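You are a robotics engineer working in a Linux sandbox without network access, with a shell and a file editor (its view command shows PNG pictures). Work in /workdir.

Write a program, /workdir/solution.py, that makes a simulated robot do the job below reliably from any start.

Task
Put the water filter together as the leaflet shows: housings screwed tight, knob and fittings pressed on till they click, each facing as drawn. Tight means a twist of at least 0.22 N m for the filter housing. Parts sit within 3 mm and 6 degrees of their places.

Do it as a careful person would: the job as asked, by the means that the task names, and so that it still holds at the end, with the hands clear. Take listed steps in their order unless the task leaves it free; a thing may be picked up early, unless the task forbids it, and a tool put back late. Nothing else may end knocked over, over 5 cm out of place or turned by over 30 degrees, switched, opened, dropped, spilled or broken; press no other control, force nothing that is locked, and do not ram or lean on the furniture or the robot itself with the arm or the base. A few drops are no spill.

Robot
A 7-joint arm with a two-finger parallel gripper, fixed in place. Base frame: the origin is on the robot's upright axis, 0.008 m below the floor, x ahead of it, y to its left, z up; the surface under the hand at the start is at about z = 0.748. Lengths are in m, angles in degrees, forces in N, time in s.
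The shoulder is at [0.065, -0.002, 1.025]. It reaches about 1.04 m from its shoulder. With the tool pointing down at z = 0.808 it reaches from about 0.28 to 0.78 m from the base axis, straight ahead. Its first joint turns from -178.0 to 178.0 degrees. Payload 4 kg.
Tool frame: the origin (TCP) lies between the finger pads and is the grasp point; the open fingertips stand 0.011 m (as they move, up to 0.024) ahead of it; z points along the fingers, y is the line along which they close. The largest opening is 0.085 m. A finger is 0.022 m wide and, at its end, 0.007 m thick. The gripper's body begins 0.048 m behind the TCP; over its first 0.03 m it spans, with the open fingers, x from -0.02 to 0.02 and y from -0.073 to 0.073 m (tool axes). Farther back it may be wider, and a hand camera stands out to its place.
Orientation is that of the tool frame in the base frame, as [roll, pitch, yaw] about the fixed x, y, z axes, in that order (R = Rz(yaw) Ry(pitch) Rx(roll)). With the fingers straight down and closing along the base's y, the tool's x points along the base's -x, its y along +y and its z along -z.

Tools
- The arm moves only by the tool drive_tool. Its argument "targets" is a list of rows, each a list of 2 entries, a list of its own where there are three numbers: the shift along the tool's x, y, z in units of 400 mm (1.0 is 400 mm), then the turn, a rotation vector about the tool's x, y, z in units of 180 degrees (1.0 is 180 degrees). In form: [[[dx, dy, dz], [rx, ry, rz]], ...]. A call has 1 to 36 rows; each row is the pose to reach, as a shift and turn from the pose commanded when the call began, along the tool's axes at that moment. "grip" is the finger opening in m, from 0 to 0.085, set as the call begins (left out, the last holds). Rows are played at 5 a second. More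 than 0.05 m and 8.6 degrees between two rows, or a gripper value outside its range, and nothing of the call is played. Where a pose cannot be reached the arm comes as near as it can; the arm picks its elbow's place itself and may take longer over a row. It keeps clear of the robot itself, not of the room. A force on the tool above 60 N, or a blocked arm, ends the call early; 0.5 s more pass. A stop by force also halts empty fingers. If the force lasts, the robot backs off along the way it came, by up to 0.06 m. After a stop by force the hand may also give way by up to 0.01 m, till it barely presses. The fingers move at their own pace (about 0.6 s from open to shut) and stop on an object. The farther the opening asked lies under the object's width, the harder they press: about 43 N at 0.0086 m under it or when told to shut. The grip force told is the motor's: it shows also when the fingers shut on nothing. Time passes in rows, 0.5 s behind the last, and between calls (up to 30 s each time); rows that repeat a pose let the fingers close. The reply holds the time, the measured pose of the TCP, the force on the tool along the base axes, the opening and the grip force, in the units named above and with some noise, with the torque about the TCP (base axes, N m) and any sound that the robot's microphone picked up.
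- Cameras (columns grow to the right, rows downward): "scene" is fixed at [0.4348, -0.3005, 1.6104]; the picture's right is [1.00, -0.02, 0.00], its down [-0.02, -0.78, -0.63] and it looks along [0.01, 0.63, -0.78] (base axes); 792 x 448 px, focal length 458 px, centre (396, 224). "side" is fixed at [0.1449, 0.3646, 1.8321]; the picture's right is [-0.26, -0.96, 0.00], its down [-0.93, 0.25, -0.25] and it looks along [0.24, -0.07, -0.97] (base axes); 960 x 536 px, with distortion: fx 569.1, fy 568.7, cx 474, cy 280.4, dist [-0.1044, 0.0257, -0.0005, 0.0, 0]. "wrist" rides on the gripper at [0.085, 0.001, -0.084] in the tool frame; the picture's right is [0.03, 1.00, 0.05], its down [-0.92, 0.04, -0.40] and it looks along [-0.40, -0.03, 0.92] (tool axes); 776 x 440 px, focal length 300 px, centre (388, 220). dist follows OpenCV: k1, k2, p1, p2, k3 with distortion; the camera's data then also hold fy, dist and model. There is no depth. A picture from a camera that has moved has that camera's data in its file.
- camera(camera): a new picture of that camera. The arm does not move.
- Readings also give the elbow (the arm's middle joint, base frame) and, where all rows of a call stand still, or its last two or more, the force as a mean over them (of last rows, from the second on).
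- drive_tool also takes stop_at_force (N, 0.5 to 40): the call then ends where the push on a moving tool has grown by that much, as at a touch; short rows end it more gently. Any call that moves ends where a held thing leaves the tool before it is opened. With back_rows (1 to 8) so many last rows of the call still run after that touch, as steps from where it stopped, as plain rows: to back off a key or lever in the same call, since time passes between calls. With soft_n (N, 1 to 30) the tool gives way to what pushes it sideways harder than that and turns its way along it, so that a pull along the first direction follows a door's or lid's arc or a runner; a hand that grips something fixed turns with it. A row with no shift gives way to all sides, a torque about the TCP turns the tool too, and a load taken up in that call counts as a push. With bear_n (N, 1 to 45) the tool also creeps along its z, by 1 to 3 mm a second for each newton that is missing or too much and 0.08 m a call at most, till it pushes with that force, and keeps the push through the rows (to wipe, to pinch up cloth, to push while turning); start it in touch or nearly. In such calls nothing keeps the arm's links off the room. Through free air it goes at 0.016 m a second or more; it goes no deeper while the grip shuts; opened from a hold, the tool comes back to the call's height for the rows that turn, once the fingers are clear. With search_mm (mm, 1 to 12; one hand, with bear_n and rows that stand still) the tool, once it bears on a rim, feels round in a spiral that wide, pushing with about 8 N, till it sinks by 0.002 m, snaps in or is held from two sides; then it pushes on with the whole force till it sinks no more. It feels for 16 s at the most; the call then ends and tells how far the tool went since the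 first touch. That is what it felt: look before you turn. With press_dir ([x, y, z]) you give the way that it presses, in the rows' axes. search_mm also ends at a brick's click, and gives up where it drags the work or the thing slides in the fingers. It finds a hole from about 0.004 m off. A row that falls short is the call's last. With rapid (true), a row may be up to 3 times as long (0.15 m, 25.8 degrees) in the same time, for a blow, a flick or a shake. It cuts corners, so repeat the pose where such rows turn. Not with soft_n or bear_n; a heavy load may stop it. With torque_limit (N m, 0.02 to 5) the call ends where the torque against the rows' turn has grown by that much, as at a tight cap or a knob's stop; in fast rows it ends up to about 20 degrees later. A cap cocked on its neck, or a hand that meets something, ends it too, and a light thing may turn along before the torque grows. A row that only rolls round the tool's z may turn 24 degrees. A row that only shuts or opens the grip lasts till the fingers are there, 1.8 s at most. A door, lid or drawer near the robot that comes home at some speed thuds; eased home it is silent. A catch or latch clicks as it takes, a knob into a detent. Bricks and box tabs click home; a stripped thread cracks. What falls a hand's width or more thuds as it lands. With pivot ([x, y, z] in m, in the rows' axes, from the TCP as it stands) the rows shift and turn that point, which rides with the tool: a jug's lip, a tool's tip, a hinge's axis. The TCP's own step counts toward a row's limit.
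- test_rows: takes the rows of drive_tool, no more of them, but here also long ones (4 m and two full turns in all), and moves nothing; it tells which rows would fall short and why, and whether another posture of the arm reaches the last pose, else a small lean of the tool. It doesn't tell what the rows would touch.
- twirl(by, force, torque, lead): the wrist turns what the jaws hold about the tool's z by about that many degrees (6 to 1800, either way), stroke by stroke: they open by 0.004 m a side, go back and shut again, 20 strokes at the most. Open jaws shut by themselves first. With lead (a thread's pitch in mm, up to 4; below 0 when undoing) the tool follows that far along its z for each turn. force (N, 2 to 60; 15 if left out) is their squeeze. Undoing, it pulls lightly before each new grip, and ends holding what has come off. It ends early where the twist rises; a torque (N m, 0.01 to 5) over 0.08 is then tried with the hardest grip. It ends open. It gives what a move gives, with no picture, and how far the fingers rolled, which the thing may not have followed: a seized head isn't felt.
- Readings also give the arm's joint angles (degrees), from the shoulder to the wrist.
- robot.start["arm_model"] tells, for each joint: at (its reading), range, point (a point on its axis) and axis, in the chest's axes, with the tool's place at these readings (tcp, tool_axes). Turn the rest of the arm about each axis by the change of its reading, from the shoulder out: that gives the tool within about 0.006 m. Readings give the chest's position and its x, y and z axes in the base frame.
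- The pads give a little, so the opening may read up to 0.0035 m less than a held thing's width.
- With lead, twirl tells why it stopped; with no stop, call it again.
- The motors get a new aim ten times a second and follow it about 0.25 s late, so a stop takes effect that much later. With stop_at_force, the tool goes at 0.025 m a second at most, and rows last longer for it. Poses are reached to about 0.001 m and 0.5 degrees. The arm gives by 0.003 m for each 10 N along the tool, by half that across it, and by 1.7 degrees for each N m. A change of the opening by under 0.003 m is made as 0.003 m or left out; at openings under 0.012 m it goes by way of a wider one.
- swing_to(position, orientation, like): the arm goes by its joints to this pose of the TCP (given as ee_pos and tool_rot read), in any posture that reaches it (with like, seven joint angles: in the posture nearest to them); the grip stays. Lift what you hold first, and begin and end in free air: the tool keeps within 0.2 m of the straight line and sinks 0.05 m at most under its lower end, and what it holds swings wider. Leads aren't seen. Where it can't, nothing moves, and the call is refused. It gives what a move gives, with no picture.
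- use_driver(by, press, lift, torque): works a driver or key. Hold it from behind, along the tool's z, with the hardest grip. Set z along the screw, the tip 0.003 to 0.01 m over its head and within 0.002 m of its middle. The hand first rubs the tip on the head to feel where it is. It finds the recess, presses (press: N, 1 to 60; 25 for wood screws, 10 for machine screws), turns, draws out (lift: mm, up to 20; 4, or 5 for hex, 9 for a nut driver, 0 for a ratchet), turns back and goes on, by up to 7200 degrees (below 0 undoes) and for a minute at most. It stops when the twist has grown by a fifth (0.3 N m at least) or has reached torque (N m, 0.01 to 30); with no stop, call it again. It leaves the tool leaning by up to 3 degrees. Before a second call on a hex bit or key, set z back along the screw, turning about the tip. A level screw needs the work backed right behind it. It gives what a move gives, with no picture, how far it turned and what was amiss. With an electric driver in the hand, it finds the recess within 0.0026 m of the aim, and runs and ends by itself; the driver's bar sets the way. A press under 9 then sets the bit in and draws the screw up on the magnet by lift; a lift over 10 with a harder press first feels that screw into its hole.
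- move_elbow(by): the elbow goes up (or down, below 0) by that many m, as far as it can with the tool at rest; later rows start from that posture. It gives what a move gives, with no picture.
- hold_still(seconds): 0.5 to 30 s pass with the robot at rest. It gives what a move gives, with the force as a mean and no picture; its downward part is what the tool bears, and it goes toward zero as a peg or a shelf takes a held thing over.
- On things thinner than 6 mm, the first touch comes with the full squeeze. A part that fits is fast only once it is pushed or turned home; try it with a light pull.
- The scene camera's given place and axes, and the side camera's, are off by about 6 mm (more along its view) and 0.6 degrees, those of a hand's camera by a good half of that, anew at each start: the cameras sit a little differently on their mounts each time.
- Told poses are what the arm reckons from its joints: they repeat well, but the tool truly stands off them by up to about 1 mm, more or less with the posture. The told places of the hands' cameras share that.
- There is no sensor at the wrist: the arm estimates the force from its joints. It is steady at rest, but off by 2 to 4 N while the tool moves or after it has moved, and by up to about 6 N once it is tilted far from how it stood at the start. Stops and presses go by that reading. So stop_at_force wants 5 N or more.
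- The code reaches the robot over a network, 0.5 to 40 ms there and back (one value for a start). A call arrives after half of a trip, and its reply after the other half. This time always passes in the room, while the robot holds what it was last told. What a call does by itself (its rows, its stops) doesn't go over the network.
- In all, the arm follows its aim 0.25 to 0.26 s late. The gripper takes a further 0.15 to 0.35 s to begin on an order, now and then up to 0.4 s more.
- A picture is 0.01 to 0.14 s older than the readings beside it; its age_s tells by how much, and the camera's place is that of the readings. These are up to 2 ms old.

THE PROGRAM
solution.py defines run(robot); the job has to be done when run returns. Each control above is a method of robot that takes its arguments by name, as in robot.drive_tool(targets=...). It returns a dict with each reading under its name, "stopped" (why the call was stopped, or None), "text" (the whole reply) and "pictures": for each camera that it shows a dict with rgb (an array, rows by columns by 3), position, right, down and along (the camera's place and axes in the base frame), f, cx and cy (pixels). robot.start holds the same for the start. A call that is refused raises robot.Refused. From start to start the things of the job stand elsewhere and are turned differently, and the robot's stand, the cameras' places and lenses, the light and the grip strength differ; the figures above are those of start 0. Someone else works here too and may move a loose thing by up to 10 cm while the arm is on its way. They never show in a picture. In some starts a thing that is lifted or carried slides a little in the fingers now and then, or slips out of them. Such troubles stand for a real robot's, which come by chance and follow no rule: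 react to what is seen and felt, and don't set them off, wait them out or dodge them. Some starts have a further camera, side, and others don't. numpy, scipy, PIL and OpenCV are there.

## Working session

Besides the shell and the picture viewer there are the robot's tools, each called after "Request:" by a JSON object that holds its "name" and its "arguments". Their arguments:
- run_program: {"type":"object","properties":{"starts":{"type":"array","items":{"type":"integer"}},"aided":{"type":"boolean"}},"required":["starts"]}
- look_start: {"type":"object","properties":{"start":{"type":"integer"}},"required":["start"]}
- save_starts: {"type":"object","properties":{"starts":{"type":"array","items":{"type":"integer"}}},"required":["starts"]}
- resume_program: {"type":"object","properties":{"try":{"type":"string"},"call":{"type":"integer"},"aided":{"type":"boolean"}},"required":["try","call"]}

Start 0 reads:
t: 0.0
ee_pos: [0.2127, 0.393, 1.1022]
tool_rot: [-180.0, 0.0, -180.0]
force: [0.0, 0.0, 0.0]
torque: [0.0, 0.0, 0.0]
grip_width: 0.0851
finger_force: 0.1
joint angles: [67.7, 14.9, -1.2, 78.8, 0.3, 86.3, 111.2]
elbow: [0.1059, 0.098, 1.4321]
chest position: [-0.0001, -0.0001, 1.0247]
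chest axes: [[1.0, 0.0005, 0.0], [-0.0005, 1.0, 0.0], [0.0, 0.0, 1.0]]
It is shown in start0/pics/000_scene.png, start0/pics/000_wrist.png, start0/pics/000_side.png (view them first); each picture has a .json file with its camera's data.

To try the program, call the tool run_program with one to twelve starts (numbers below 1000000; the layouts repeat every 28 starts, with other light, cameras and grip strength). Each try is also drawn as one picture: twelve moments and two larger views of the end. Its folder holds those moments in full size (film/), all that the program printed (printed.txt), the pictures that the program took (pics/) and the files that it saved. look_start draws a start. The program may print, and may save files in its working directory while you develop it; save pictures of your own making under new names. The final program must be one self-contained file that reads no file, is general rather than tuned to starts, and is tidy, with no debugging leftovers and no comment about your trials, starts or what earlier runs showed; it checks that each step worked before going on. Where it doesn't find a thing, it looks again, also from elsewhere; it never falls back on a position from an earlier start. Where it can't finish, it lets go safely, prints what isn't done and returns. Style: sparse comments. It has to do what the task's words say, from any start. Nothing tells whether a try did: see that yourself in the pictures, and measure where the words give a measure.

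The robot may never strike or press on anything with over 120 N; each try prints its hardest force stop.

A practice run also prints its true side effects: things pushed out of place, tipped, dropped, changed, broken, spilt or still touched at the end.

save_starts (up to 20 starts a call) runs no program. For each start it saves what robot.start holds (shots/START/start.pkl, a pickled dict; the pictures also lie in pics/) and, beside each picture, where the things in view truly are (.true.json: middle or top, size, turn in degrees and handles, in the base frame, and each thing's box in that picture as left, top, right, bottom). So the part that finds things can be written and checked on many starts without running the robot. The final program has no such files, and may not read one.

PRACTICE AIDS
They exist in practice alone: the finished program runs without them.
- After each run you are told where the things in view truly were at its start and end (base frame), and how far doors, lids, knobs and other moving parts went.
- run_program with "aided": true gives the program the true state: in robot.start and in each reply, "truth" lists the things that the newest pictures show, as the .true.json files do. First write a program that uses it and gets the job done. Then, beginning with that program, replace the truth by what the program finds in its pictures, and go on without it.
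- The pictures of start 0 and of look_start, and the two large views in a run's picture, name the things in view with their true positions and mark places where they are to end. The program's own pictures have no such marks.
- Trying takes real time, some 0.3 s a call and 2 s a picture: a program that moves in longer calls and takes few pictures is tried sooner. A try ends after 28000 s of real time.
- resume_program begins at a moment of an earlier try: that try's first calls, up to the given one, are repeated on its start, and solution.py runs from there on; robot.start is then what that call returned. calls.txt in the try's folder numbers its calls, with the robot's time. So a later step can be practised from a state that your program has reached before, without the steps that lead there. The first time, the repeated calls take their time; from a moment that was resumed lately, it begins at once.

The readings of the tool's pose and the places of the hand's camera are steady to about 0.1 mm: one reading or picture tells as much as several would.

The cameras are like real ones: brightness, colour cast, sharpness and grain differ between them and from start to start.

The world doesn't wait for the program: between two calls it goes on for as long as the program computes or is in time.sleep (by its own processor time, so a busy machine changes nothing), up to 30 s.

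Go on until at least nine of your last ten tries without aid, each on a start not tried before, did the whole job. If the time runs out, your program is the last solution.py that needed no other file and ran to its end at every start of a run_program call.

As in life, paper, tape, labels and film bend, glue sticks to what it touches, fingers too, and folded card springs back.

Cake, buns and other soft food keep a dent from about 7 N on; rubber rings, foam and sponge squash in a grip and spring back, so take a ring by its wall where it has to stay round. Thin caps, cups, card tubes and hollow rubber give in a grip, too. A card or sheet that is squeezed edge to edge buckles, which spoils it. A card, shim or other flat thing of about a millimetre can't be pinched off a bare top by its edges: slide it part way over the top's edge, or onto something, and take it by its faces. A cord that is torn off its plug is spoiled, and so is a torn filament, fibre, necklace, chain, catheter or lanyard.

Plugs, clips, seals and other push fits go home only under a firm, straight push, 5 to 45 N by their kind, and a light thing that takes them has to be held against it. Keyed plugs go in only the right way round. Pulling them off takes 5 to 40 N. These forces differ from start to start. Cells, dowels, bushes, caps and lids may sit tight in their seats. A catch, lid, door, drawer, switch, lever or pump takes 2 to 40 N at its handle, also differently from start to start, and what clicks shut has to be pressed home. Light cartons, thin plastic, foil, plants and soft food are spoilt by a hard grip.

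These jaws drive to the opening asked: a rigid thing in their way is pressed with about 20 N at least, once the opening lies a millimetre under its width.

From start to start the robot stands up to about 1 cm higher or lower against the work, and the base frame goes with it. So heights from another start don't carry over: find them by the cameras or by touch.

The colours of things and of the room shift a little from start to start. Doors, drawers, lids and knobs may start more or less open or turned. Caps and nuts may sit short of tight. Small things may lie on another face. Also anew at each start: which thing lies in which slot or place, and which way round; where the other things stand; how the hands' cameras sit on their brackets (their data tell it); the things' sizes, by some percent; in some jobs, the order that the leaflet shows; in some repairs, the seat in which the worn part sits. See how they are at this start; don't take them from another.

```bash
cd /workdir; ls -laR . | head -50; cat start0/pics/*.json; nproc; free -g; python3 -c "import cv2, scipy, numpy; print(cv2.__version__, scipy.__version__, numpy.__version__)"; pip list 2>/dev/null
```

```text
.:
total 16
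drwxr-xr-x  4 agent agent 4096 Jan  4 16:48 .
drwxr-xr-x 22 root  root  4096 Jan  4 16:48 ..
drwxr-xr-x  2 agent agent 4096 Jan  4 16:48 pics
drwxr-xr-x  3 agent agent 4096 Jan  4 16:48 start0

./pics:
total 8
drwxr-xr-x 2 agent agent 4096 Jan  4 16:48 .
drwxr-xr-x 4 agent agent 4096 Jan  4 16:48 ..

./start0:
total 12
drwxr-xr-x 3 agent agent 4096 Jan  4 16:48 .
drwxr-xr-x 4 agent agent 4096 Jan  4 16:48 ..
drwxr-xr-x 2 agent agent 4096 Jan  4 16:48 pics

./start0/pics:
total 1968
drwxr-xr-x 2 agent agent   4096 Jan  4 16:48 .
drwxr-xr-x 3 agent agent   4096 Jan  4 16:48 ..
-rw-r--r-- 1 agent agent    199 Jan  1  1970 000_scene.json
-rw-r--r-- 1 agent agent 582935 Jan  1  1970 000_scene.png
-rw-r--r-- 1 agent agent    275 Jan  1  1970 000_side.json
-rw-r--r-- 1 agent agent 833062 Jan  1  1970 000_side.png
-rw-r--r-- 1 agent agent    199 Jan  1  1970 000_wrist.json
-rw-r--r-- 1 agent agent 570862 Jan  1  1970 000_wrist.png
{"position": [0.4348, -0.3005, 1.6104], "right": [0.9997, -0.0224, 0.0], "down": [-0.0174, -0.7766, -0.6297], "along": [0.0141, 0.6296, -0.7768], "f": 458.3, "cx": 396.0, "cy": 224.0, "age_s": 0.055}{"position": [0.1449, 0.3646, 1.8321], "right": [-0.2628, -0.9648, 0.0], "down": [-0.9334, 0.2543, -0.2531], "along": [0.2442, -0.0665, -0.9674], "f": 569.1, "cx": 474.0, "cy": 280.4, "fy": 568.7, "dist": [-0.1044, 0.0257, -0.0005, 0.0, 0], "model": "radial", "age_s": 0.076}{"position": [0.1272, 0.3931, 1.1843], "right": [-0.0267, 0.9985, -0.0467], "down": [0.9161, 0.0431, 0.3986], "along": [0.4001, -0.0321, -0.916], "f": 300.5, "cx": 388.0, "cy": 220.0, "age_s": 0.044}2
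               total        used        free      shared  buff/cache   available
Mem:               3           0           3           0           0           3
Swap:              0           0           0
4.12.0 1.16.1 2.3.5
```

View /workdir/start0/pics/000_scene.png

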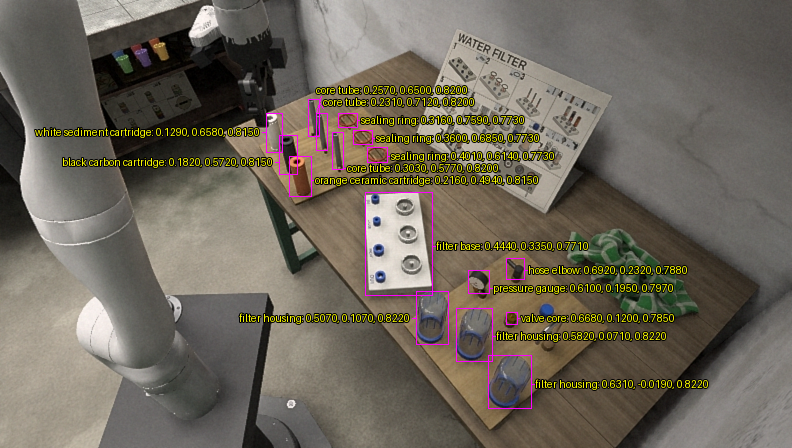

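View /workdir/start0/pics/000_wrist.png

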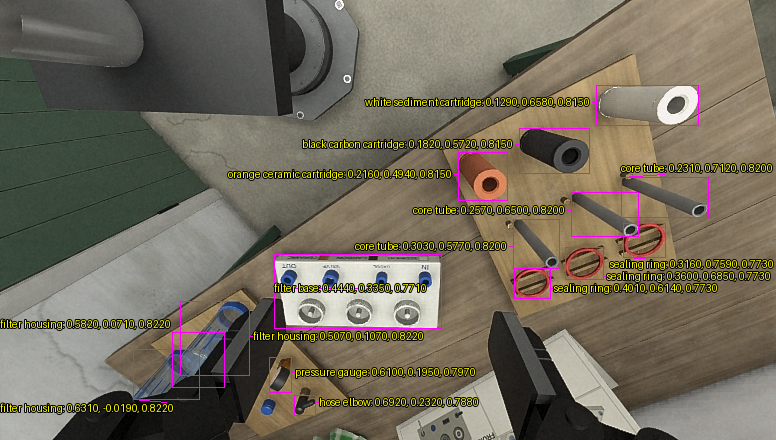

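View /workdir/start0/pics/000_side.png

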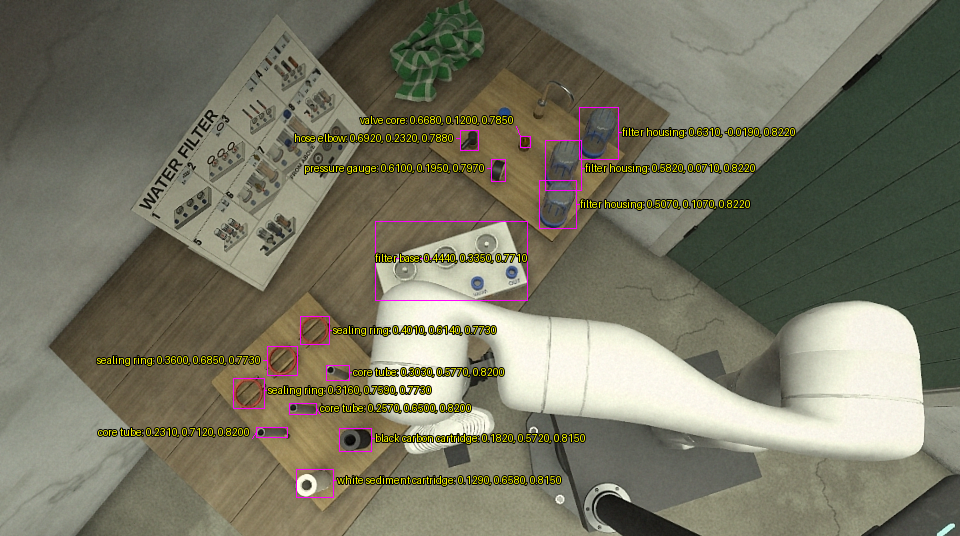

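Request:
{"name": "save_starts", "arguments": {"starts": [0,1,2,3,4,5,6,7,8,9,10,11,12,13,14,15,16,17,18,19]}}

```text
shots/0: start.pkl, pics/000_scene.true.json, pics/000_wrist.true.json, pics/000_side.true.json
shots/1: start.pkl, pics/000_scene.true.json, pics/000_wrist.true.json, pics/000_side.true.json
shots/2: start.pkl, pics/000_scene.true.json, pics/000_wrist.true.json, pics/000_side.true.json
shots/3: start.pkl, pics/000_scene.true.json, pics/000_wrist.true.json, pics/000_side.true.json
shots/4: start.pkl, pics/000_scene.true.json, pics/000_wrist.true.json, pics/000_side.true.json
shots/5: start.pkl, pics/000_scene.true.json, pics/000_wrist.true.json, pics/000_side.true.json
shots/6: start.pkl, pics/000_scene.true.json, pics/000_wrist.true.json, pics/000_side.true.json
shots/7: start.pkl, pics/000_scene.true.json, pics/000_wrist.true.json, pics/000_side.true.json
shots/8: start.pkl, pics/000_scene.true.json, pics/000_wrist.true.json, pics/000_side.true.json
shots/9: start.pkl, pics/000_scene.true.json, pics/000_wrist.true.json, pics/000_side.true.json
shots/10: start.pkl, pics/000_scene.true.json, pics/000_wrist.true.json, pics/000_side.true.json
shots/11: start.pkl, pics/000_scene.true.json, pics/000_wrist.true.json, pics/000_side.true.json
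shots/12: start.pkl, pics/000_scene.true.json, pics/000_wrist.true.json, pics/000_side.true.json
shots/13: start.pkl, pics/000_scene.true.json, pics/000_wrist.true.json, pics/000_side.true.json
shots/14: start.pkl, pics/000_scene.true.json, pics/000_wrist.true.json, pics/000_side.true.json
shots/15: start.pkl, pics/000_scene.true.json, pics/000_wrist.true.json, pics/000_side.true.json
shots/16: start.pkl, pics/000_scene.true.json, pics/000_wrist.true.json, pics/000_side.true.json
shots/17: start.pkl, pics/000_scene.true.json, pics/000_wrist.true.json, pics/000_side.true.json
shots/18: start.pkl, pics/000_scene.true.json, pics/000_wrist.true.json, pics/000_side.true.json
shots/19: start.pkl, pics/000_scene.true.json, pics/000_wrist.true.json, pics/000_side.true.json
```

```bash
cd /workdir; ls -R shots | head -40; cat shots/0/pics/*scene*.true.json
```

```text
shots:
0
1
10
11
12
13
14
15
16
17
18
19
2
3
4
5
6
7
8
9

shots/0:
pics
start.pkl

shots/0/pics:
000_scene.json
000_scene.png
000_scene.true.json
000_side.json
000_side.png
000_side.true.json
000_wrist.json
000_wrist.png
000_wrist.true.json

shots/1:
pics
start.pkl
{"time_s": 0.0, "things": [{"name": "filter base", "centre": [0.444, 0.335, 0.771], "size": [0.27, 0.134, 0.045], "yaw": -87.0, "tilt": 0, "foot_top_z": [0.749, 0.793], "box": [365, 192, 432, 295]}, {"name": "sealing ring", "centre": [0.316, 0.759, 0.773], "size": [0.054, 0.054, 0.005], "yaw": 57.0, "tilt": 0, "foot_top_z": [0.771, 0.776], "box": [338, 113, 357, 127]}, {"name": "core tube", "centre": [0.231, 0.712, 0.82], "size": [0.015, 0.015, 0.114], "yaw": 179.0, "tilt": 0, "foot_top_z": [0.763, 0.877], "box": [308, 99, 319, 136]}, {"name": "white sediment cartridge", "centre": [0.129, 0.658, 0.815], "size": [0.035, 0.035, 0.103], "yaw": 14.0, "tilt":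 0, "foot_top_z": [0.763, 0.866], "box": [266, 113, 282, 152]}, {"name": "sealing ring", "centre": [0.36, 0.685, 0.773], "size": [0.054, 0.054, 0.005], "yaw": 15.0, "tilt": 0, "foot_top_z": [0.771, 0.776], "box": [353, 130, 372, 144]}, {"name": "core tube", "centre": [0.257, 0.65, 0.82], "size": [0.015, 0.015, 0.114], "yaw": 122.0, "tilt": 0, "foot_top_z": [0.763, 0.877], "box": [316, 113, 327, 150]}, {"name": "black carbon cartridge", "centre": [0.182, 0.572, 0.815], "size": [0.035, 0.035, 0.103], "yaw": -173.0, "tilt": 0, "foot_top_z": [0.763, 0.866], "box": [279, 135, 297, 174]}, {"name": "sealing ring", "centre": [0.401, 0.614, 0.773], "size": [0.054, 0.054, 0.005], "yaw": -158.0, "tilt": 0, "foot_top_z": [0.771, 0.776], "box": [367, 147, 387, 162]}, {"name": "core tube", "centre": [0.303, 0.577, 0.82], "size": [0.015, 0.015, 0.114], "yaw": 86.0, "tilt": 0, "foot_top_z": [0.763, 0.877], "box": [332, 132, 343, 169]}, {"name": "orange ceramic cartridge", "centre": [0.216, 0.494, 0.815], "size": [0.035, 0.035, 0.103], "yaw": -152.0, "tilt": 0, "foot_top_z": [0.763, 0.866], "box": [289, 156, 311, 196]}, {"name": "valve core", "centre": [0.668, 0.12, 0.785], "size": [0.02, 0.02, 0.039], "yaw": 35.0, "tilt": 0, "foot_top_z": [0.765, 0.804], "box": [506, 312, 517, 324]}, {"name": "filter housing", "centre": [0.507, 0.107, 0.822], "size": [0.055, 0.055, 0.117], "yaw": -25.0, "tilt": 0, "foot_top_z": [0.763, 0.88], "box": [416, 291, 448, 344]}, {"name": "filter housing", "centre": [0.582, 0.071, 0.822], "size": [0.055, 0.055, 0.117], "yaw": 66.0, "tilt": 0, "foot_top_z": [0.763, 0.88], "box": [456, 308, 492, 361]}, {"name": "filter housing", "centre": [0.631, -0.019, 0.822], "size": [0.055, 0.055, 0.117], "yaw": -23.0, "tilt": 0, "foot_top_z": [0.763, 0.88], "box": [488, 355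, 531, 408]}, {"name": "hose elbow", "centre": [0.692, 0.232, 0.788], "size": [0.044, 0.019, 0.045], "yaw": -55.0, "tilt": 0, "foot_top_z": [0.765, 0.81], "box": [506, 258, 524, 279]}, {"name": "pressure gauge", "centre": [0.61, 0.195, 0.797], "size": [0.039, 0.019, 0.066], "yaw": -36.0, "tilt": 0, "foot_top_z": [0.763, 0.83], "box": [468, 270, 489, 293]}]}
```

Request:
{"name": "save_starts", "arguments": {"starts": [20,21,22,23,24,25,26,27]}}

```text
shots/20: start.pkl, pics/000_scene.true.json, pics/000_wrist.true.json, pics/000_side.true.json
shots/21: start.pkl, pics/000_scene.true.json, pics/000_wrist.true.json, pics/000_side.true.json
shots/22: start.pkl, pics/000_scene.true.json, pics/000_wrist.true.json, pics/000_side.true.json
shots/23: start.pkl, pics/000_scene.true.json, pics/000_wrist.true.json, pics/000_side.true.json
shots/24: start.pkl, pics/000_scene.true.json, pics/000_wrist.true.json, pics/000_side.true.json
shots/25: start.pkl, pics/000_scene.true.json, pics/000_wrist.true.json, pics/000_side.true.json
shots/26: start.pkl, pics/000_scene.true.json, pics/000_wrist.true.json, pics/000_side.true.json
shots/27: start.pkl, pics/000_scene.true.json, pics/000_wrist.true.json, pics/000_side.true.json
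```

```bash
cd /workdir; python3 -c "
import pickle, numpy as np
s=pickle.load(open('shots/0/start.pkl','rb'))
for k,v in s.items():
    if k=='pictures':
        for c,p in v.items(): print(c,{a:(b if a!='rgb' else b.shape) for a,b in p.items()})
    else: print(k,v)
from PIL import Image
ims=[]
for i in range(20):
    s=pickle.load(open(f'shots/{i}/start.pkl','rb'))
    print(i,s['ee_pos'],s['tool_rot'],[(c,p['rgb'].shape[:2],round(p['f']),np.round(p['position'],2).tolist(),'dist' in p) for c,p in s['pictures'].items()])
"
```

```text
stopped None
text t: 0.0
ee_pos: [0.2127, 0.393, 1.1022]
tool_rot: [-180.0, 0.0, -180.0]
force: [0.0, 0.0, 0.0]
torque: [0.0, 0.0, 0.0]
grip_width: 0.0851
finger_force: 0.1
joint angles: [67.7, 14.9, -1.2, 78.8, 0.3, 86.3, 111.2]
elbow: [0.1059, 0.098, 1.4321]
chest position: [-0.0001, -0.0001, 1.0247]
chest axes: [[1.0, 0.0005, 0.0], [-0.0005, 1.0, 0.0], [0.0, 0.0, 1.0]]
t 0.0
ee_pos [0.2127, 0.393, 1.1022]
tool_rot [-180.0, 0.0, -180.0]
force [0.0, 0.0, 0.0]
torque [0.0, 0.0, 0.0]
grip_width 0.0851
finger_force 0.1
joint angles [67.7, 14.9, -1.2, 78.8, 0.3, 86.3, 111.2]
elbow [0.1059, 0.098, 1.4321]
chest position [-0.0001, -0.0001, 1.0247]
chest axes [[1.0, 0.0005, 0.0], [-0.0005, 1.0, 0.0], [0.0, 0.0, 1.0]]
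scene {'position': array([ 0.4348, -0.3005,  1.6104]), 'right': array([ 0.9997, -0.0224,  0.    ]), 'down': array([-0.0174, -0.7766, -0.6297]), 'along': array([ 0.0141,  0.6296, -0.7768]), 'f': 458.3, 'cx': 396.0, 'cy': 224.0, 'age_s': 0.055, 'rgb': (448, 792, 3)}
wrist {'position': array([0.1272, 0.3931, 1.1843]), 'right': array([-0.0267,  0.9985, -0.0467]), 'down': array([0.9161, 0.0431, 0.3986]), 'along': array([ 0.4001, -0.0321, -0.916 ]), 'f': 300.5, 'cx': 388.0, 'cy': 220.0, 'age_s': 0.044, 'rgb': (440, 776, 3)}
side {'position': array([0.1449, 0.3646, 1.8321]), 'right': array([-0.2628, -0.9648,  0.    ]), 'down': array([-0.9334,  0.2543, -0.2531]), 'along': array([ 0.2442, -0.0665, -0.9674]), 'f': 569.1, 'cx': 474.0, 'cy': 280.4, 'fy': 568.7, 'dist': array([-0.1044,  0.0257, -0.0005,  0.    ,  0.    ]), 'model': 'radial', 'age_s': 0.076, 'rgb': (536, 960, 3)}
arm_model {'at': [67.67, 14.86, -1.17, 78.8, 0.28, 86.35, 111.17], 'range': [[-175.0, 175.0], [-126.0, 126.0], [-175.0, 175.0], [2.0, 145.0], [-175.0, 175.0], [-117.0, 117.0], [-175.0, 175.0]], 'point': [[0.06, 0.0, -0.1284], [0.065, -0.002, 0.0], [0.0914, 0.0454, 0.2033], [0.1059, 0.0976, 0.4067], [0.1751, 0.2939, 0.3935], [0.2131, 0.3925, 0.3867], [0.2129, 0.3926, 0.2193]], 'axis': [[0.0, 0.0, 1.0], [-0.925, 0.3799, 0.0], [-0.0974, -0.2372, -0.9666], [-0.9323, 0.3616, 0.0052], [-0.3606, -0.9306, 0.0637], [-0.9324, 0.3613, 0.0003], [0.0003, -0.0001, 1.0]], 'slides': [False, False, False, False, False, False, False], 'tcp': [0.2129, 0.3926, 0.0772], 'tool_axes': [[-1.0, 0.0001, 0.0003], [0.0001, 1.0, 0.0001], [-0.0003, 0.0001, -1.0]]}
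0 [0.2127, 0.393, 1.1022] [-180.0, 0.0, -180.0] [('scene', (448, 792), 458, [0.43, -0.3, 1.61], False), ('wrist', (440, 776), 300, [0.13, 0.39, 1.18], False), ('side', (536, 960), 569, [0.14, 0.36, 1.83], True)]
1 [0.4594, -0.0068, 1.0781] [-180.0, 0.0, -179.9] [('scene', (448, 792), 518, [-0.31, 0.65, 1.43], False), ('wrist', (440, 776), 317, [0.38, -0.01, 1.16], False), ('side', (536, 960), 620, [0.12, 0.25, 1.82], True)]
2 [0.3472, 0.3019, 1.0035] [-180.0, 0.0, -179.9] [('scene', (448, 792), 615, [-0.46, 0.56, 1.91], False), ('wrist', (440, 776), 295, [0.27, 0.31, 1.09], False), ('side', (536, 960), 440, [0.45, 0.16, 1.86], True)]
3 [0.2032, 0.4131, 1.0258] [179.9, 0.0, -179.9] [('scene', (448, 792), 442, [-0.12, 0.88, 1.55], False), ('wrist', (440, 776), 296, [0.12, 0.41, 1.11], False), ('side', (536, 960), 523, [0.21, 0.36, 1.85], True)]
4 [0.3897, 0.2441, 1.108] [180.0, 0.0, 179.9] [('scene', (448, 792), 561, [-0.27, 0.47, 1.6], False), ('wrist', (440, 776), 278, [0.31, 0.24, 1.19], False), ('side', (536, 960), 690, [0.16, -0.03, 2.15], True)]
5 [0.1243, 0.46, 1.0105] [180.0, 0.0, 180.0] [('scene', (448, 792), 567, [-0.47, 0.37, 1.51], False), ('wrist', (440, 776), 303, [0.04, 0.46, 1.09], False), ('side', (536, 960), 704, [-0.23, 0.44, 2.13], True)]
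6 [0.2468, 0.3878, 1.0326] [180.0, 0.0, 180.0] [('scene', (448, 792), 615, [-0.96, 0.73, 2.09], False), ('wrist', (440, 776), 263, [0.16, 0.39, 1.11], False), ('side', (536, 960), 627, [0.04, 0.34, 1.88], True)]
7 [0.4187, 0.1909, 1.078] [-180.0, 0.1, 180.0] [('scene', (448, 792), 549, [-0.21, 0.57, 1.65], False), ('wrist', (440, 776), 302, [0.34, 0.19, 1.16], False), ('side', (536, 960), 503, [0.33, 0.14, 1.87], True)]
8 [0.1948, 0.3217, 1.1009] [-180.0, 0.0, 179.9] [('scene', (448, 792), 443, [-0.13, 0.81, 1.54], False), ('wrist', (440, 776), 319, [0.11, 0.32, 1.19], False), ('side', (536, 960), 591, [0.19, 0.3, 1.86], True)]
9 [0.1512, 0.4146, 1.0065] [179.9, 0.1, 180.0] [('scene', (448, 792), 594, [-0.34, 0.5, 1.56], False), ('wrist', (440, 776), 253, [0.07, 0.41, 1.09], False), ('side', (536, 960), 531, [0.31, 0.17, 1.86], True)]
10 [0.3011, 0.3476, 1.0174] [180.0, 0.0, 180.0] [('scene', (448, 792), 615, [-0.45, 0.55, 1.86], False), ('wrist', (440, 776), 284, [0.22, 0.35, 1.1], False), ('side', (536, 960), 690, [0.07, 0.18, 2.18], True)]
11 [0.4579, 0.2917, 1.049] [180.0, -0.1, -180.0] [('scene', (448, 792), 615, [-0.76, 0.65, 1.66], False), ('wrist', (440, 776), 300, [0.37, 0.29, 1.13], False), ('side', (536, 960), 697, [0.47, 0.5, 2.2], True)]
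12 [0.1187, 0.4063, 1.0812] [-180.0, 0.0, -180.0] [('scene', (448, 792), 454, [-0.07, 0.75, 1.62], False), ('wrist', (440, 776), 290, [0.04, 0.41, 1.16], False), ('side', (536, 960), 484, [0.28, 0.12, 1.84], True)]
13 [0.0715, 0.4541, 1.0045] [-179.9, 0.0, 180.0] [('scene', (448, 792), 411, [-0.07, 0.73, 1.68], False), ('wrist', (440, 776), 293, [-0.01, 0.45, 1.08], False), ('side', (536, 960), 492, [0.38, 0.06, 1.87], True)]
14 [0.1037, 0.4444, 1.0775] [-180.0, 0.0, 179.9] [('scene', (448, 792), 465, [-0.05, 0.84, 1.5], False), ('wrist', (440, 776), 299, [0.02, 0.44, 1.16], False), ('side', (536, 960), 622, [0.31, 0.22, 1.84], True)]
15 [0.2727, 0.3703, 1.0555] [-179.9, 0.0, 180.0] [('scene', (448, 792), 615, [-0.71, 0.36, 1.77], False), ('wrist', (440, 776), 286, [0.2, 0.38, 1.13], False), ('side', (536, 960), 571, [0.2, 0.22, 1.85], True)]
16 [0.3577, 0.2888, 1.0518] [180.0, 0.0, 180.0] [('scene', (448, 792), 588, [0.27, -0.34, 1.56], False), ('wrist', (440, 776), 275, [0.28, 0.28, 1.13], False), ('side', (536, 960), 704, [0.19, 0.04, 2.16], True)]
17 [0.25, 0.342, 1.0908] [-179.9, 0.0, 180.0] [('scene', (448, 792), 550, [-0.45, 0.64, 1.44], False), ('wrist', (440, 776), 286, [0.17, 0.34, 1.17], False), ('side', (536, 960), 684, [0.08, 0.24, 2.17], True)]
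18 [0.0254, 0.4587, 1.0038] [180.0, 0.0, 180.0] [('scene', (448, 792), 480, [-0.38, 0.81, 1.4], False), ('wrist', (440, 776), 320, [-0.06, 0.45, 1.08], False), ('side', (536, 960), 639, [0.17, 0.25, 1.85], True)]
19 [0.4289, 0.1651, 1.096] [180.0, 0.0, 179.9] [('scene', (448, 792), 559, [-0.39, 0.44, 1.5], False), ('wrist', (440, 776), 257, [0.35, 0.17, 1.18], False), ('side', (536, 960), 408, [0.47, 0.13, 1.83], True)]
```

```bash
cd /workdir; mkdir -p v; python3 -c "
import pickle, numpy as np, cv2
for cam in ['scene','side','wrist']:
  for b in range(0,28,6):
    ims=[]
    for i in range(b,b+6):
        i=min(i,27)
        s=pickle.load(open(f'shots/{i}/start.pkl','rb'))
        im=cv2.resize(s['pictures'][cam]['rgb'],(792,448))[:,:,::-1].copy()
        cv2.putText(im,str(i),(10,30),0,1,(0,255,255),2)
        ims.append(im)
    cv2.imwrite(f'v/{cam}_{b}.jpg',np.vstack([np.hstack(ims[k:k+2]) for k in (0,2,4)]),[1,92])
"
```

```text
(no output)
```

View /workdir/v/scene_0.jpg

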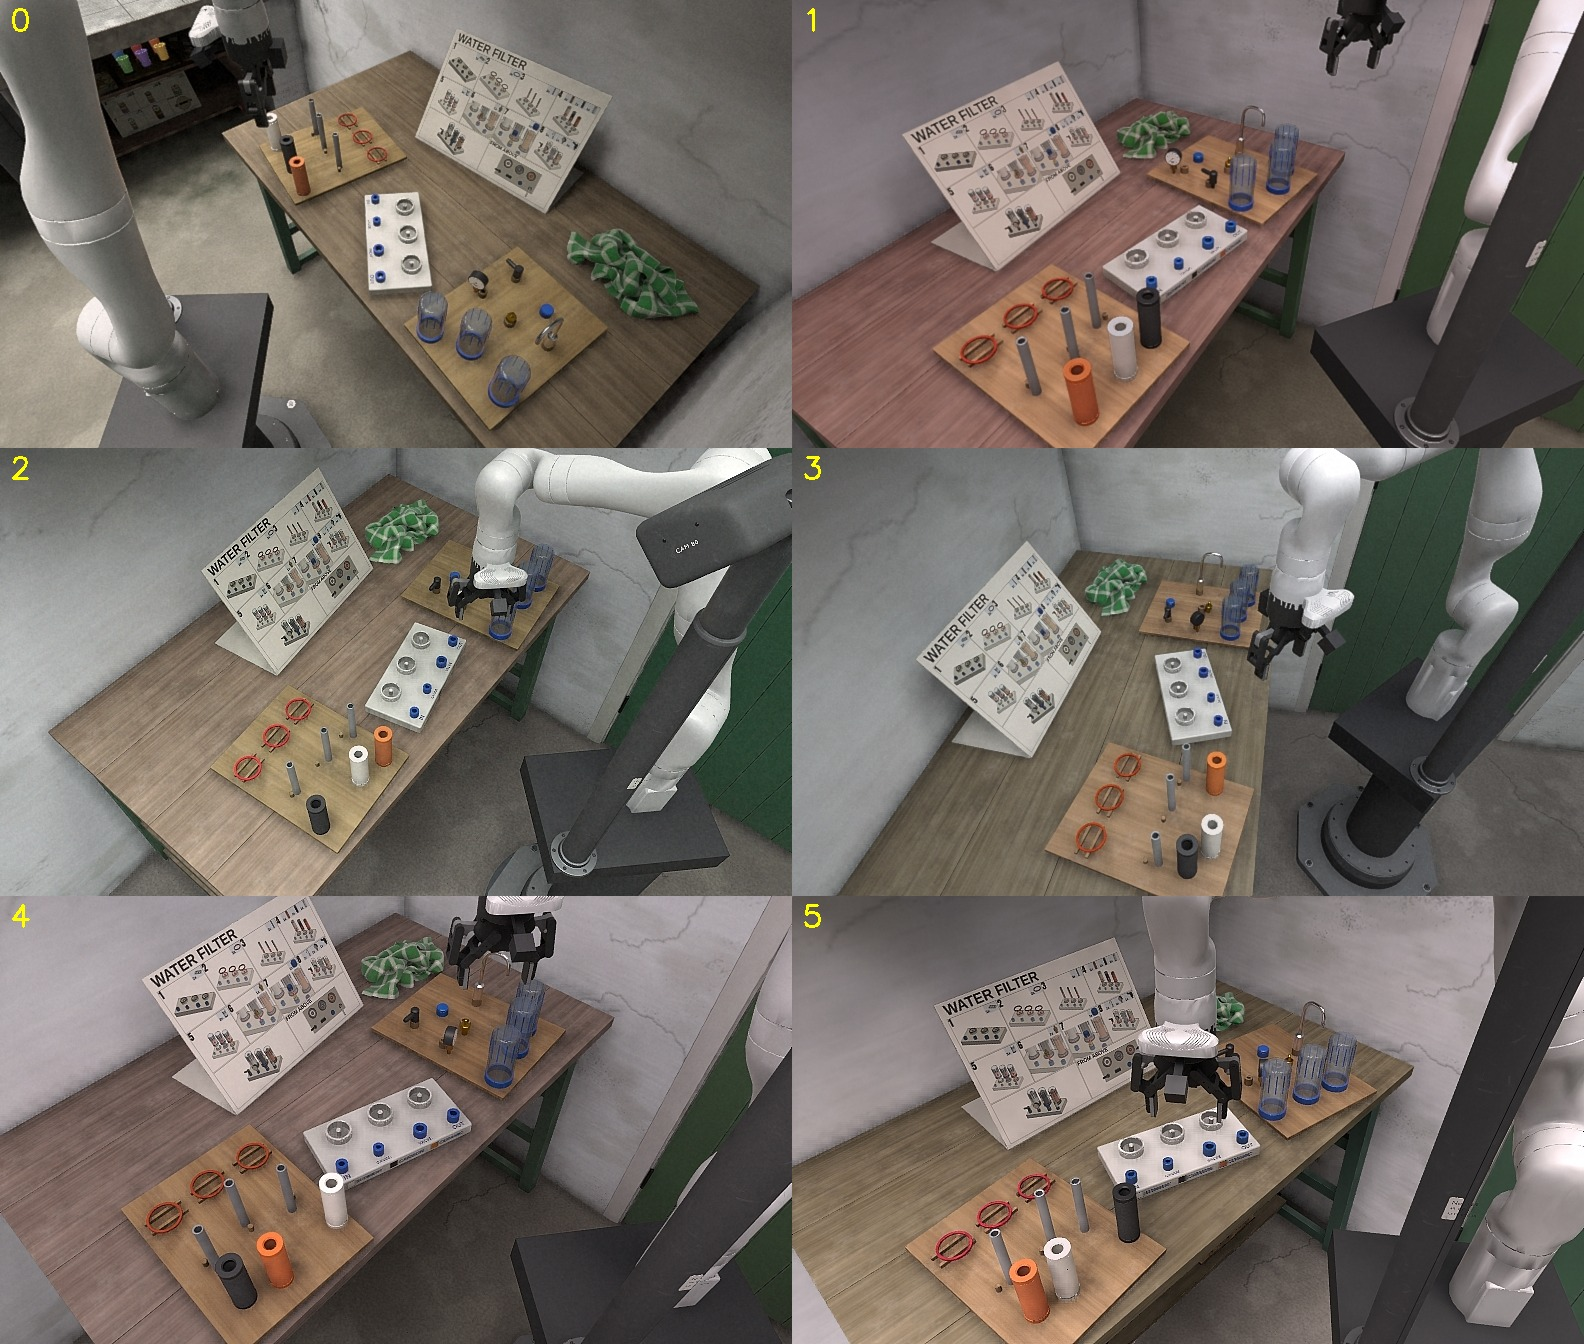

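View /workdir/v/scene_6.jpg

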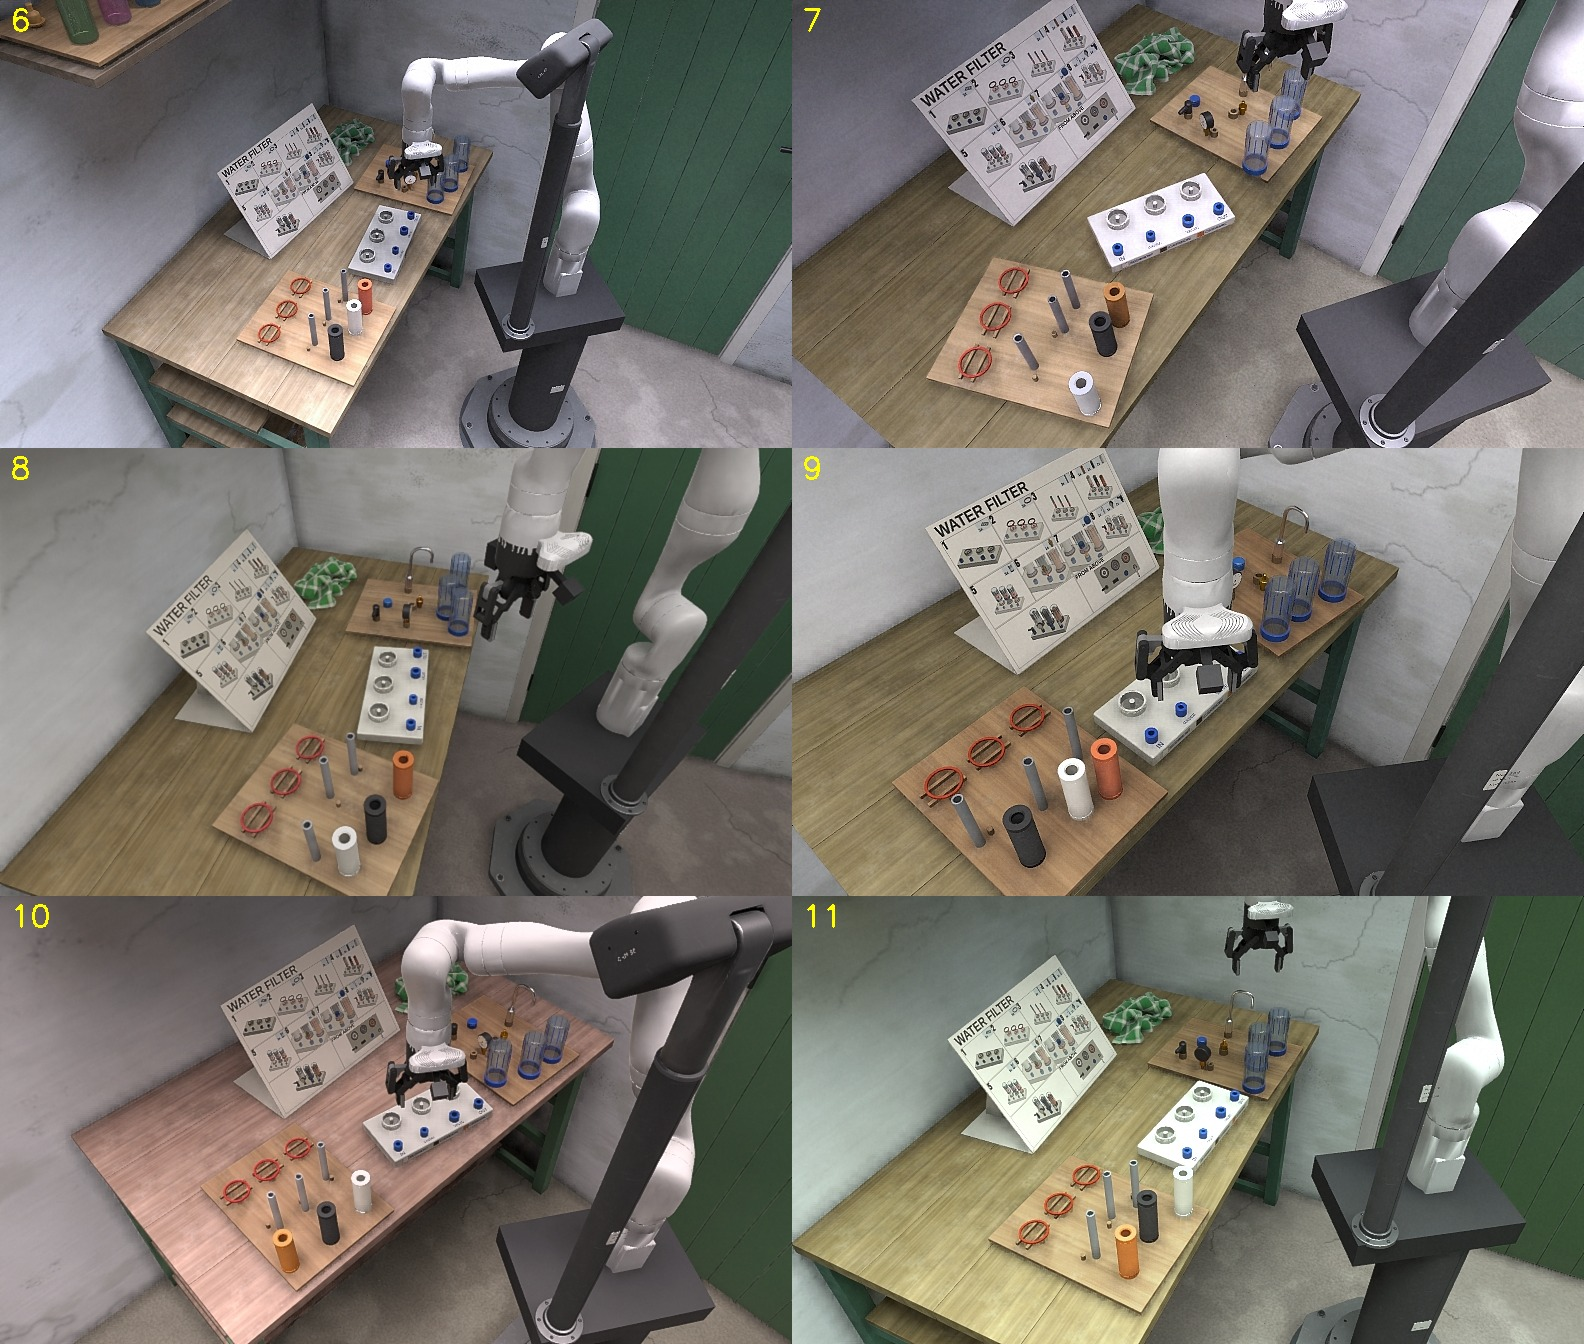

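```bash
cd /workdir; cat > tr.py <<'E'
import json,glob,numpy as np
def truth(i):
    out=[]
    for f in glob.glob(f'shots/{i}/pics/*.true.json'):
        for t in json.load(open(f))['things']:
            if not any(o['name']==t['name'] and o['centre']==t['centre'] for o in out): out.append(t)
    return out
if __name__=='__main__':
    names={}
    for i in range(28):
        T=truth(i)
        for t in T: names.setdefault(t['name'],[]).append((i,t))
    for n,l in names.items():
        c=np.array([t['centre'] for i,t in l]); s=np.array([t['size'] for i,t in l])
        r=np.hypot(c[:,0],c[:,1]); a=np.degrees(np.arctan2(c[:,1],c[:,0]))
        print(n,len(l),'r',r.min().round(2),r.max().round(2),'az',a.min().round(),a.max().round(),'size',s.min(0),s.max(0),'tilt',max(t['tilt'] for i,t in l), set(k for i,t in l for k in t)-{'name','centre','size','yaw','tilt','foot_top_z','box'})
    for i in range(28):
        T=truth(i)
        b=[t for t in T if t['name']=='filter base'][0]
        print(i,len(T),b['centre'],b['size'],b['yaw'],b['foot_top_z'],[(t['name'][:5],t['yaw']) for t in T if t['name'] in('hose elbow','pressure gauge','valve core')])
E
python3 tr.py
```

```text
filter base 28 r 0.54 0.61 az 33.0 61.0 size [0.268 0.133 0.044] [0.29  0.144 0.048] tilt 0 set()
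sealing ring 84 r 0.73 0.85 az 53.0 91.0 size [0.054 0.054 0.005] [0.058 0.058 0.005] tilt 0 set()
core tube 84 r 0.62 0.76 az 54.0 97.0 size [0.015 0.015 0.113] [0.016 0.016 0.122] tilt 0 set()
white sediment cartridge 28 r 0.53 0.7 az 59.0 92.0 size [0.035 0.035 0.102] [0.038 0.038 0.11 ] tilt 0 set()
black carbon cartridge 28 r 0.54 0.7 az 62.0 97.0 size [0.035 0.035 0.102] [0.038 0.038 0.11 ] tilt 0 set()
orange ceramic cartridge 28 r 0.54 0.69 az 65.0 97.0 size [0.035 0.035 0.102] [0.038 0.038 0.11 ] tilt 0 set()
valve core 28 r 0.64 0.7 az 3.0 32.0 size [0.019 0.019 0.039] [0.021 0.021 0.042] tilt 6 set()
filter housing 84 r 0.51 0.67 az -6.0 36.0 size [0.054 0.054 0.115] [0.059 0.059 0.125] tilt 0 set()
hose elbow 28 r 0.66 0.78 az 14.0 40.0 size [0.043 0.018 0.044] [0.047 0.02  0.048] tilt 1 set()
pressure gauge 28 r 0.6 0.76 az 9.0 39.0 size [0.039 0.018 0.066] [0.042 0.02  0.071] tilt 0 set()
0 16 [0.444, 0.335, 0.771] [0.27, 0.134, 0.045] -87.0 [0.749, 0.793] [('valve', 35.0), ('hose ', -55.0), ('press', -36.0)]
1 16 [0.426, 0.369, 0.768] [0.28, 0.139, 0.046] -65.0 [0.745, 0.791] [('valve', 30.0), ('hose ', -155.0), ('press', -125.0)]
2 16 [0.394, 0.419, 0.757] [0.276, 0.137, 0.046] -31.0 [0.734, 0.78] [('valve', 52.0), ('hose ', -38.0), ('press', -141.0)]
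3 16 [0.422, 0.435, 0.771] [0.269, 0.134, 0.045] -27.0 [0.749, 0.793] [('valve', 74.0), ('hose ', -51.0), ('press', 92.0)]
4 16 [0.402, 0.404, 0.773] [0.289, 0.143, 0.048] -67.0 [0.749, 0.797] [('valve', -133.0), ('hose ', -46.0), ('press', -26.0)]
5 16 [0.307, 0.503, 0.759] [0.284, 0.141, 0.047] -55.0 [0.736, 0.783] [('valve', 90.0), ('hose ', -47.0), ('press', 3.0)]
6 16 [0.316, 0.452, 0.759] [0.284, 0.141, 0.047] -30.0 [0.736, 0.783] [('valve', -79.0), ('hose ', -34.0), ('press', -94.0)]
7 16 [0.44, 0.397, 0.765] [0.268, 0.133, 0.044] -82.0 [0.743, 0.787] [('valve', -122.0), ('hose ', -55.0), ('press', -173.0)]
8 16 [0.435, 0.354, 0.771] [0.287, 0.143, 0.048] -45.0 [0.747, 0.794] [('valve', -134.0), ('hose ', -50.0), ('press', -50.0)]
9 16 [0.364, 0.408, 0.763] [0.289, 0.144, 0.048] -50.0 [0.739, 0.787] [('valve', 123.0), ('hose ', -57.0), ('press', -57.0)]
10 16 [0.461, 0.297, 0.769] [0.279, 0.138, 0.046] -68.0 [0.746, 0.793] [('valve', -111.0), ('hose ', -60.0), ('press', -156.0)]
11 16 [0.302, 0.456, 0.756] [0.281, 0.139, 0.046] -39.0 [0.733, 0.779] [('valve', 53.0), ('hose ', -37.0), ('press', 55.0)]
12 16 [0.445, 0.347, 0.766] [0.276, 0.137, 0.046] -61.0 [0.743, 0.788] [('valve', 40.0), ('hose ', -50.0), ('press', 145.0)]
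13 16 [0.423, 0.389, 0.771] [0.29, 0.144, 0.048] -53.0 [0.747, 0.795] [('valve', 43.0), ('hose ', -47.0), ('press', -170.0)]
14 16 [0.488, 0.32, 0.756] [0.269, 0.133, 0.044] -54.0 [0.734, 0.778] [('valve', 7.0), ('hose ', -55.0), ('press', -55.0)]
15 16 [0.271, 0.489, 0.755] [0.28, 0.139, 0.046] -21.0 [0.732, 0.778] [('valve', 58.0), ('hose ', -32.0), ('press', -109.0)]
16 16 [0.452, 0.33, 0.757] [0.281, 0.139, 0.046] -59.0 [0.733, 0.78] [('valve', 30.0), ('hose ', -60.0), ('press', -171.0)]
17 16 [0.32, 0.49, 0.758] [0.282, 0.14, 0.047] -42.0 [0.734, 0.781] [('valve', -49.0), ('hose ', -50.0), ('press', -50.0)]
18 16 [0.367, 0.442, 0.765] [0.286, 0.142, 0.047] -27.0 [0.741, 0.789] [('valve', 49.0), ('hose ', -55.0), ('press', -10.0)]
19 16 [0.374, 0.447, 0.769] [0.27, 0.134, 0.045] -30.0 [0.747, 0.791] [('valve', 59.0), ('hose ', -28.0), ('press', 126.0)]
20 16 [0.429, 0.376, 0.758] [0.289, 0.143, 0.048] -38.0 [0.734, 0.782] [('valve', 151.0), ('hose ', -57.0), ('press', -57.0)]
21 16 [0.297, 0.476, 0.76] [0.274, 0.136, 0.045] -21.0 [0.737, 0.782] [('valve', -66.0), ('hose ', -33.0), ('press', -67.0)]
22 16 [0.323, 0.484, 0.753] [0.269, 0.133, 0.044] -45.0 [0.731, 0.775] [('valve', 58.0), ('hose ', -32.0), ('press', 106.0)]
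23 16 [0.381, 0.394, 0.772] [0.268, 0.133, 0.044] -69.0 [0.75, 0.794] [('valve', 46.0), ('hose ', -44.0), ('press', -155.0)]
24 16 [0.431, 0.414, 0.762] [0.281, 0.14, 0.047] -62.0 [0.738, 0.785] [('valve', -62.0), ('hose ', -60.0), ('press', -60.0)]
25 16 [0.331, 0.469, 0.761] [0.287, 0.142, 0.047] -51.0 [0.737, 0.785] [('valve', 54.0), ('hose ', -41.0), ('press', -41.0)]
26 16 [0.42, 0.396, 0.754] [0.278, 0.138, 0.046] -55.0 [0.731, 0.777] [('valve', 36.0), ('hose ', -54.0), ('press', 59.0)]
27 16 [0.284, 0.46, 0.753] [0.277, 0.138, 0.046] -29.0 [0.73, 0.776] [('valve', 46.0), ('hose ', -44.0), ('press', -44.0)]
```

```bash
cd /workdir; cat > u.py <<'E'
import numpy as np, cv2, pickle, json, glob
def ray(p,u,v):
    x=(u-p['cx'])/p['f']; y=(v-p['cy'])/p.get('fy',p['f'])
    if 'dist' in p:
        K=np.eye(3); x,y=cv2.undistortPoints(np.array([[[x,y]]],float),K,np.array(p['dist'],float))[0,0]
    d=np.array(p['along'])+x*np.array(p['right'])+y*np.array(p['down'])
    return np.array(p['position'],float),d/np.linalg.norm(d)
def tri(rays):
    A=np.zeros((3,3));b=np.zeros(3)
    for o,d in rays:
        M=np.eye(3)-np.outer(d,d);A+=M;b+=M@o
    return np.linalg.solve(A,b)
def start(i): return pickle.load(open(f'shots/{i}/start.pkl','rb'))
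def load(f):
    f=f.rsplit('.',1)[0]
    p=json.load(open(f+'.json')); p['rgb']=cv2.imread(f+'.png')[:,:,::-1].copy()
    for k in('position','right','down','along'): p[k]=np.array(p[k])
    return p
E
python3 -c "
from u import *
s=start(0)['pictures']
for a,b in zip([(458,29),(613,97),(545,211),(415,136)],[(131,234),(279,15),(371,118),(263,290)]):
    print(tri([ray(s['scene'],*a),ray(s['side'],*b)]))
"
cat > solution.py <<'E'
import numpy as np, pickle
from scipy.spatial.transform import Rotation as Rot
class Arm:
    def __init__(s, robot):
        s.r=robot; s.last=robot.start
        s.p=np.array(s.last['ee_pos']); s.R=Rot.from_euler('xyz',s.last['tool_rot'],degrees=True)
    def go(s,p,R,step=0.045,**kw):
        p=np.array(p,float)
        while True:
            d=s.R.inv().apply(p-s.p); w=(s.R.inv()*R).as_rotvec(degrees=True)
            n=int(max(1,np.ceil(np.linalg.norm(d)/step),np.ceil(np.linalg.norm(w)/8)))
            m=min(n,36)
            rows=[[list(d*k/n/0.4),list(w*k/n/180)] for k in range(1,m+1)]
            s.last=s.r.drive_tool(targets=rows,**kw)
            s.p=s.p+s.R.apply(d*m/n); s.R=s.R*Rot.from_rotvec(w*m/n,degrees=True)
            if m==n: break
        print('cmd',s.p.round(4),s.R.as_euler('xyz',degrees=True).round(1),'\n',s.last['text'],list(s.last.keys()),list(s.last['pictures']))
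def down(az,tilt=0):
    return Rot.from_euler('z',az,degrees=True)*Rot.from_euler('y',-tilt,degrees=True)*Rot.from_euler('xyz',[180,0,180],degrees=True)
def run(robot):
    a=Arm(robot)
    print(robot.start.get('truth'))
    def view(t,az,tilt,dist):
        R=down(az,tilt); al=R.apply([-0.4,0,0.917]); c=np.array(t)-al*dist
        a.go(c-R.apply([0.085,0,-0.084]),R)
        r=robot.camera(camera='wrist'); print(r['text'])
    L=np.array([0.68,0.54,0.86]); e=np.array([np.sin(np.radians(39)),-np.cos(np.radians(39)),0])
    view(L,39,20,0.30)
    view(L+[0,0,0.03]-e*0.1,39,20,0.2)
    view(L+[0,0,0.03]+e*0.1,39,20,0.2)
    view([0.444,0.335,0.78],3,0,0.25)
    view([0.444,0.335,0.78],3,30,0.25)
    view([0.66,0.15,0.8],20,0,0.3)
    view([0.3,0.65,0.8],60,0,0.3)
E
```

```text
[0.60117096 0.83006883 0.99605896]
[0.9107812  0.51274221 1.0189954 ]
[0.80827959 0.4079159  0.77610043]
[0.50679571 0.69526027 0.76841045]
```

```bash
cd /workdir; sed -i 's/L=np.array(\[0.68,0.54,0.86\])/L=np.array([0.706,0.611,0.885])/; s/radians(39)/radians(45)/g; s/,39,20,/,45,25,/' solution.py
```

```text
(no output)
```

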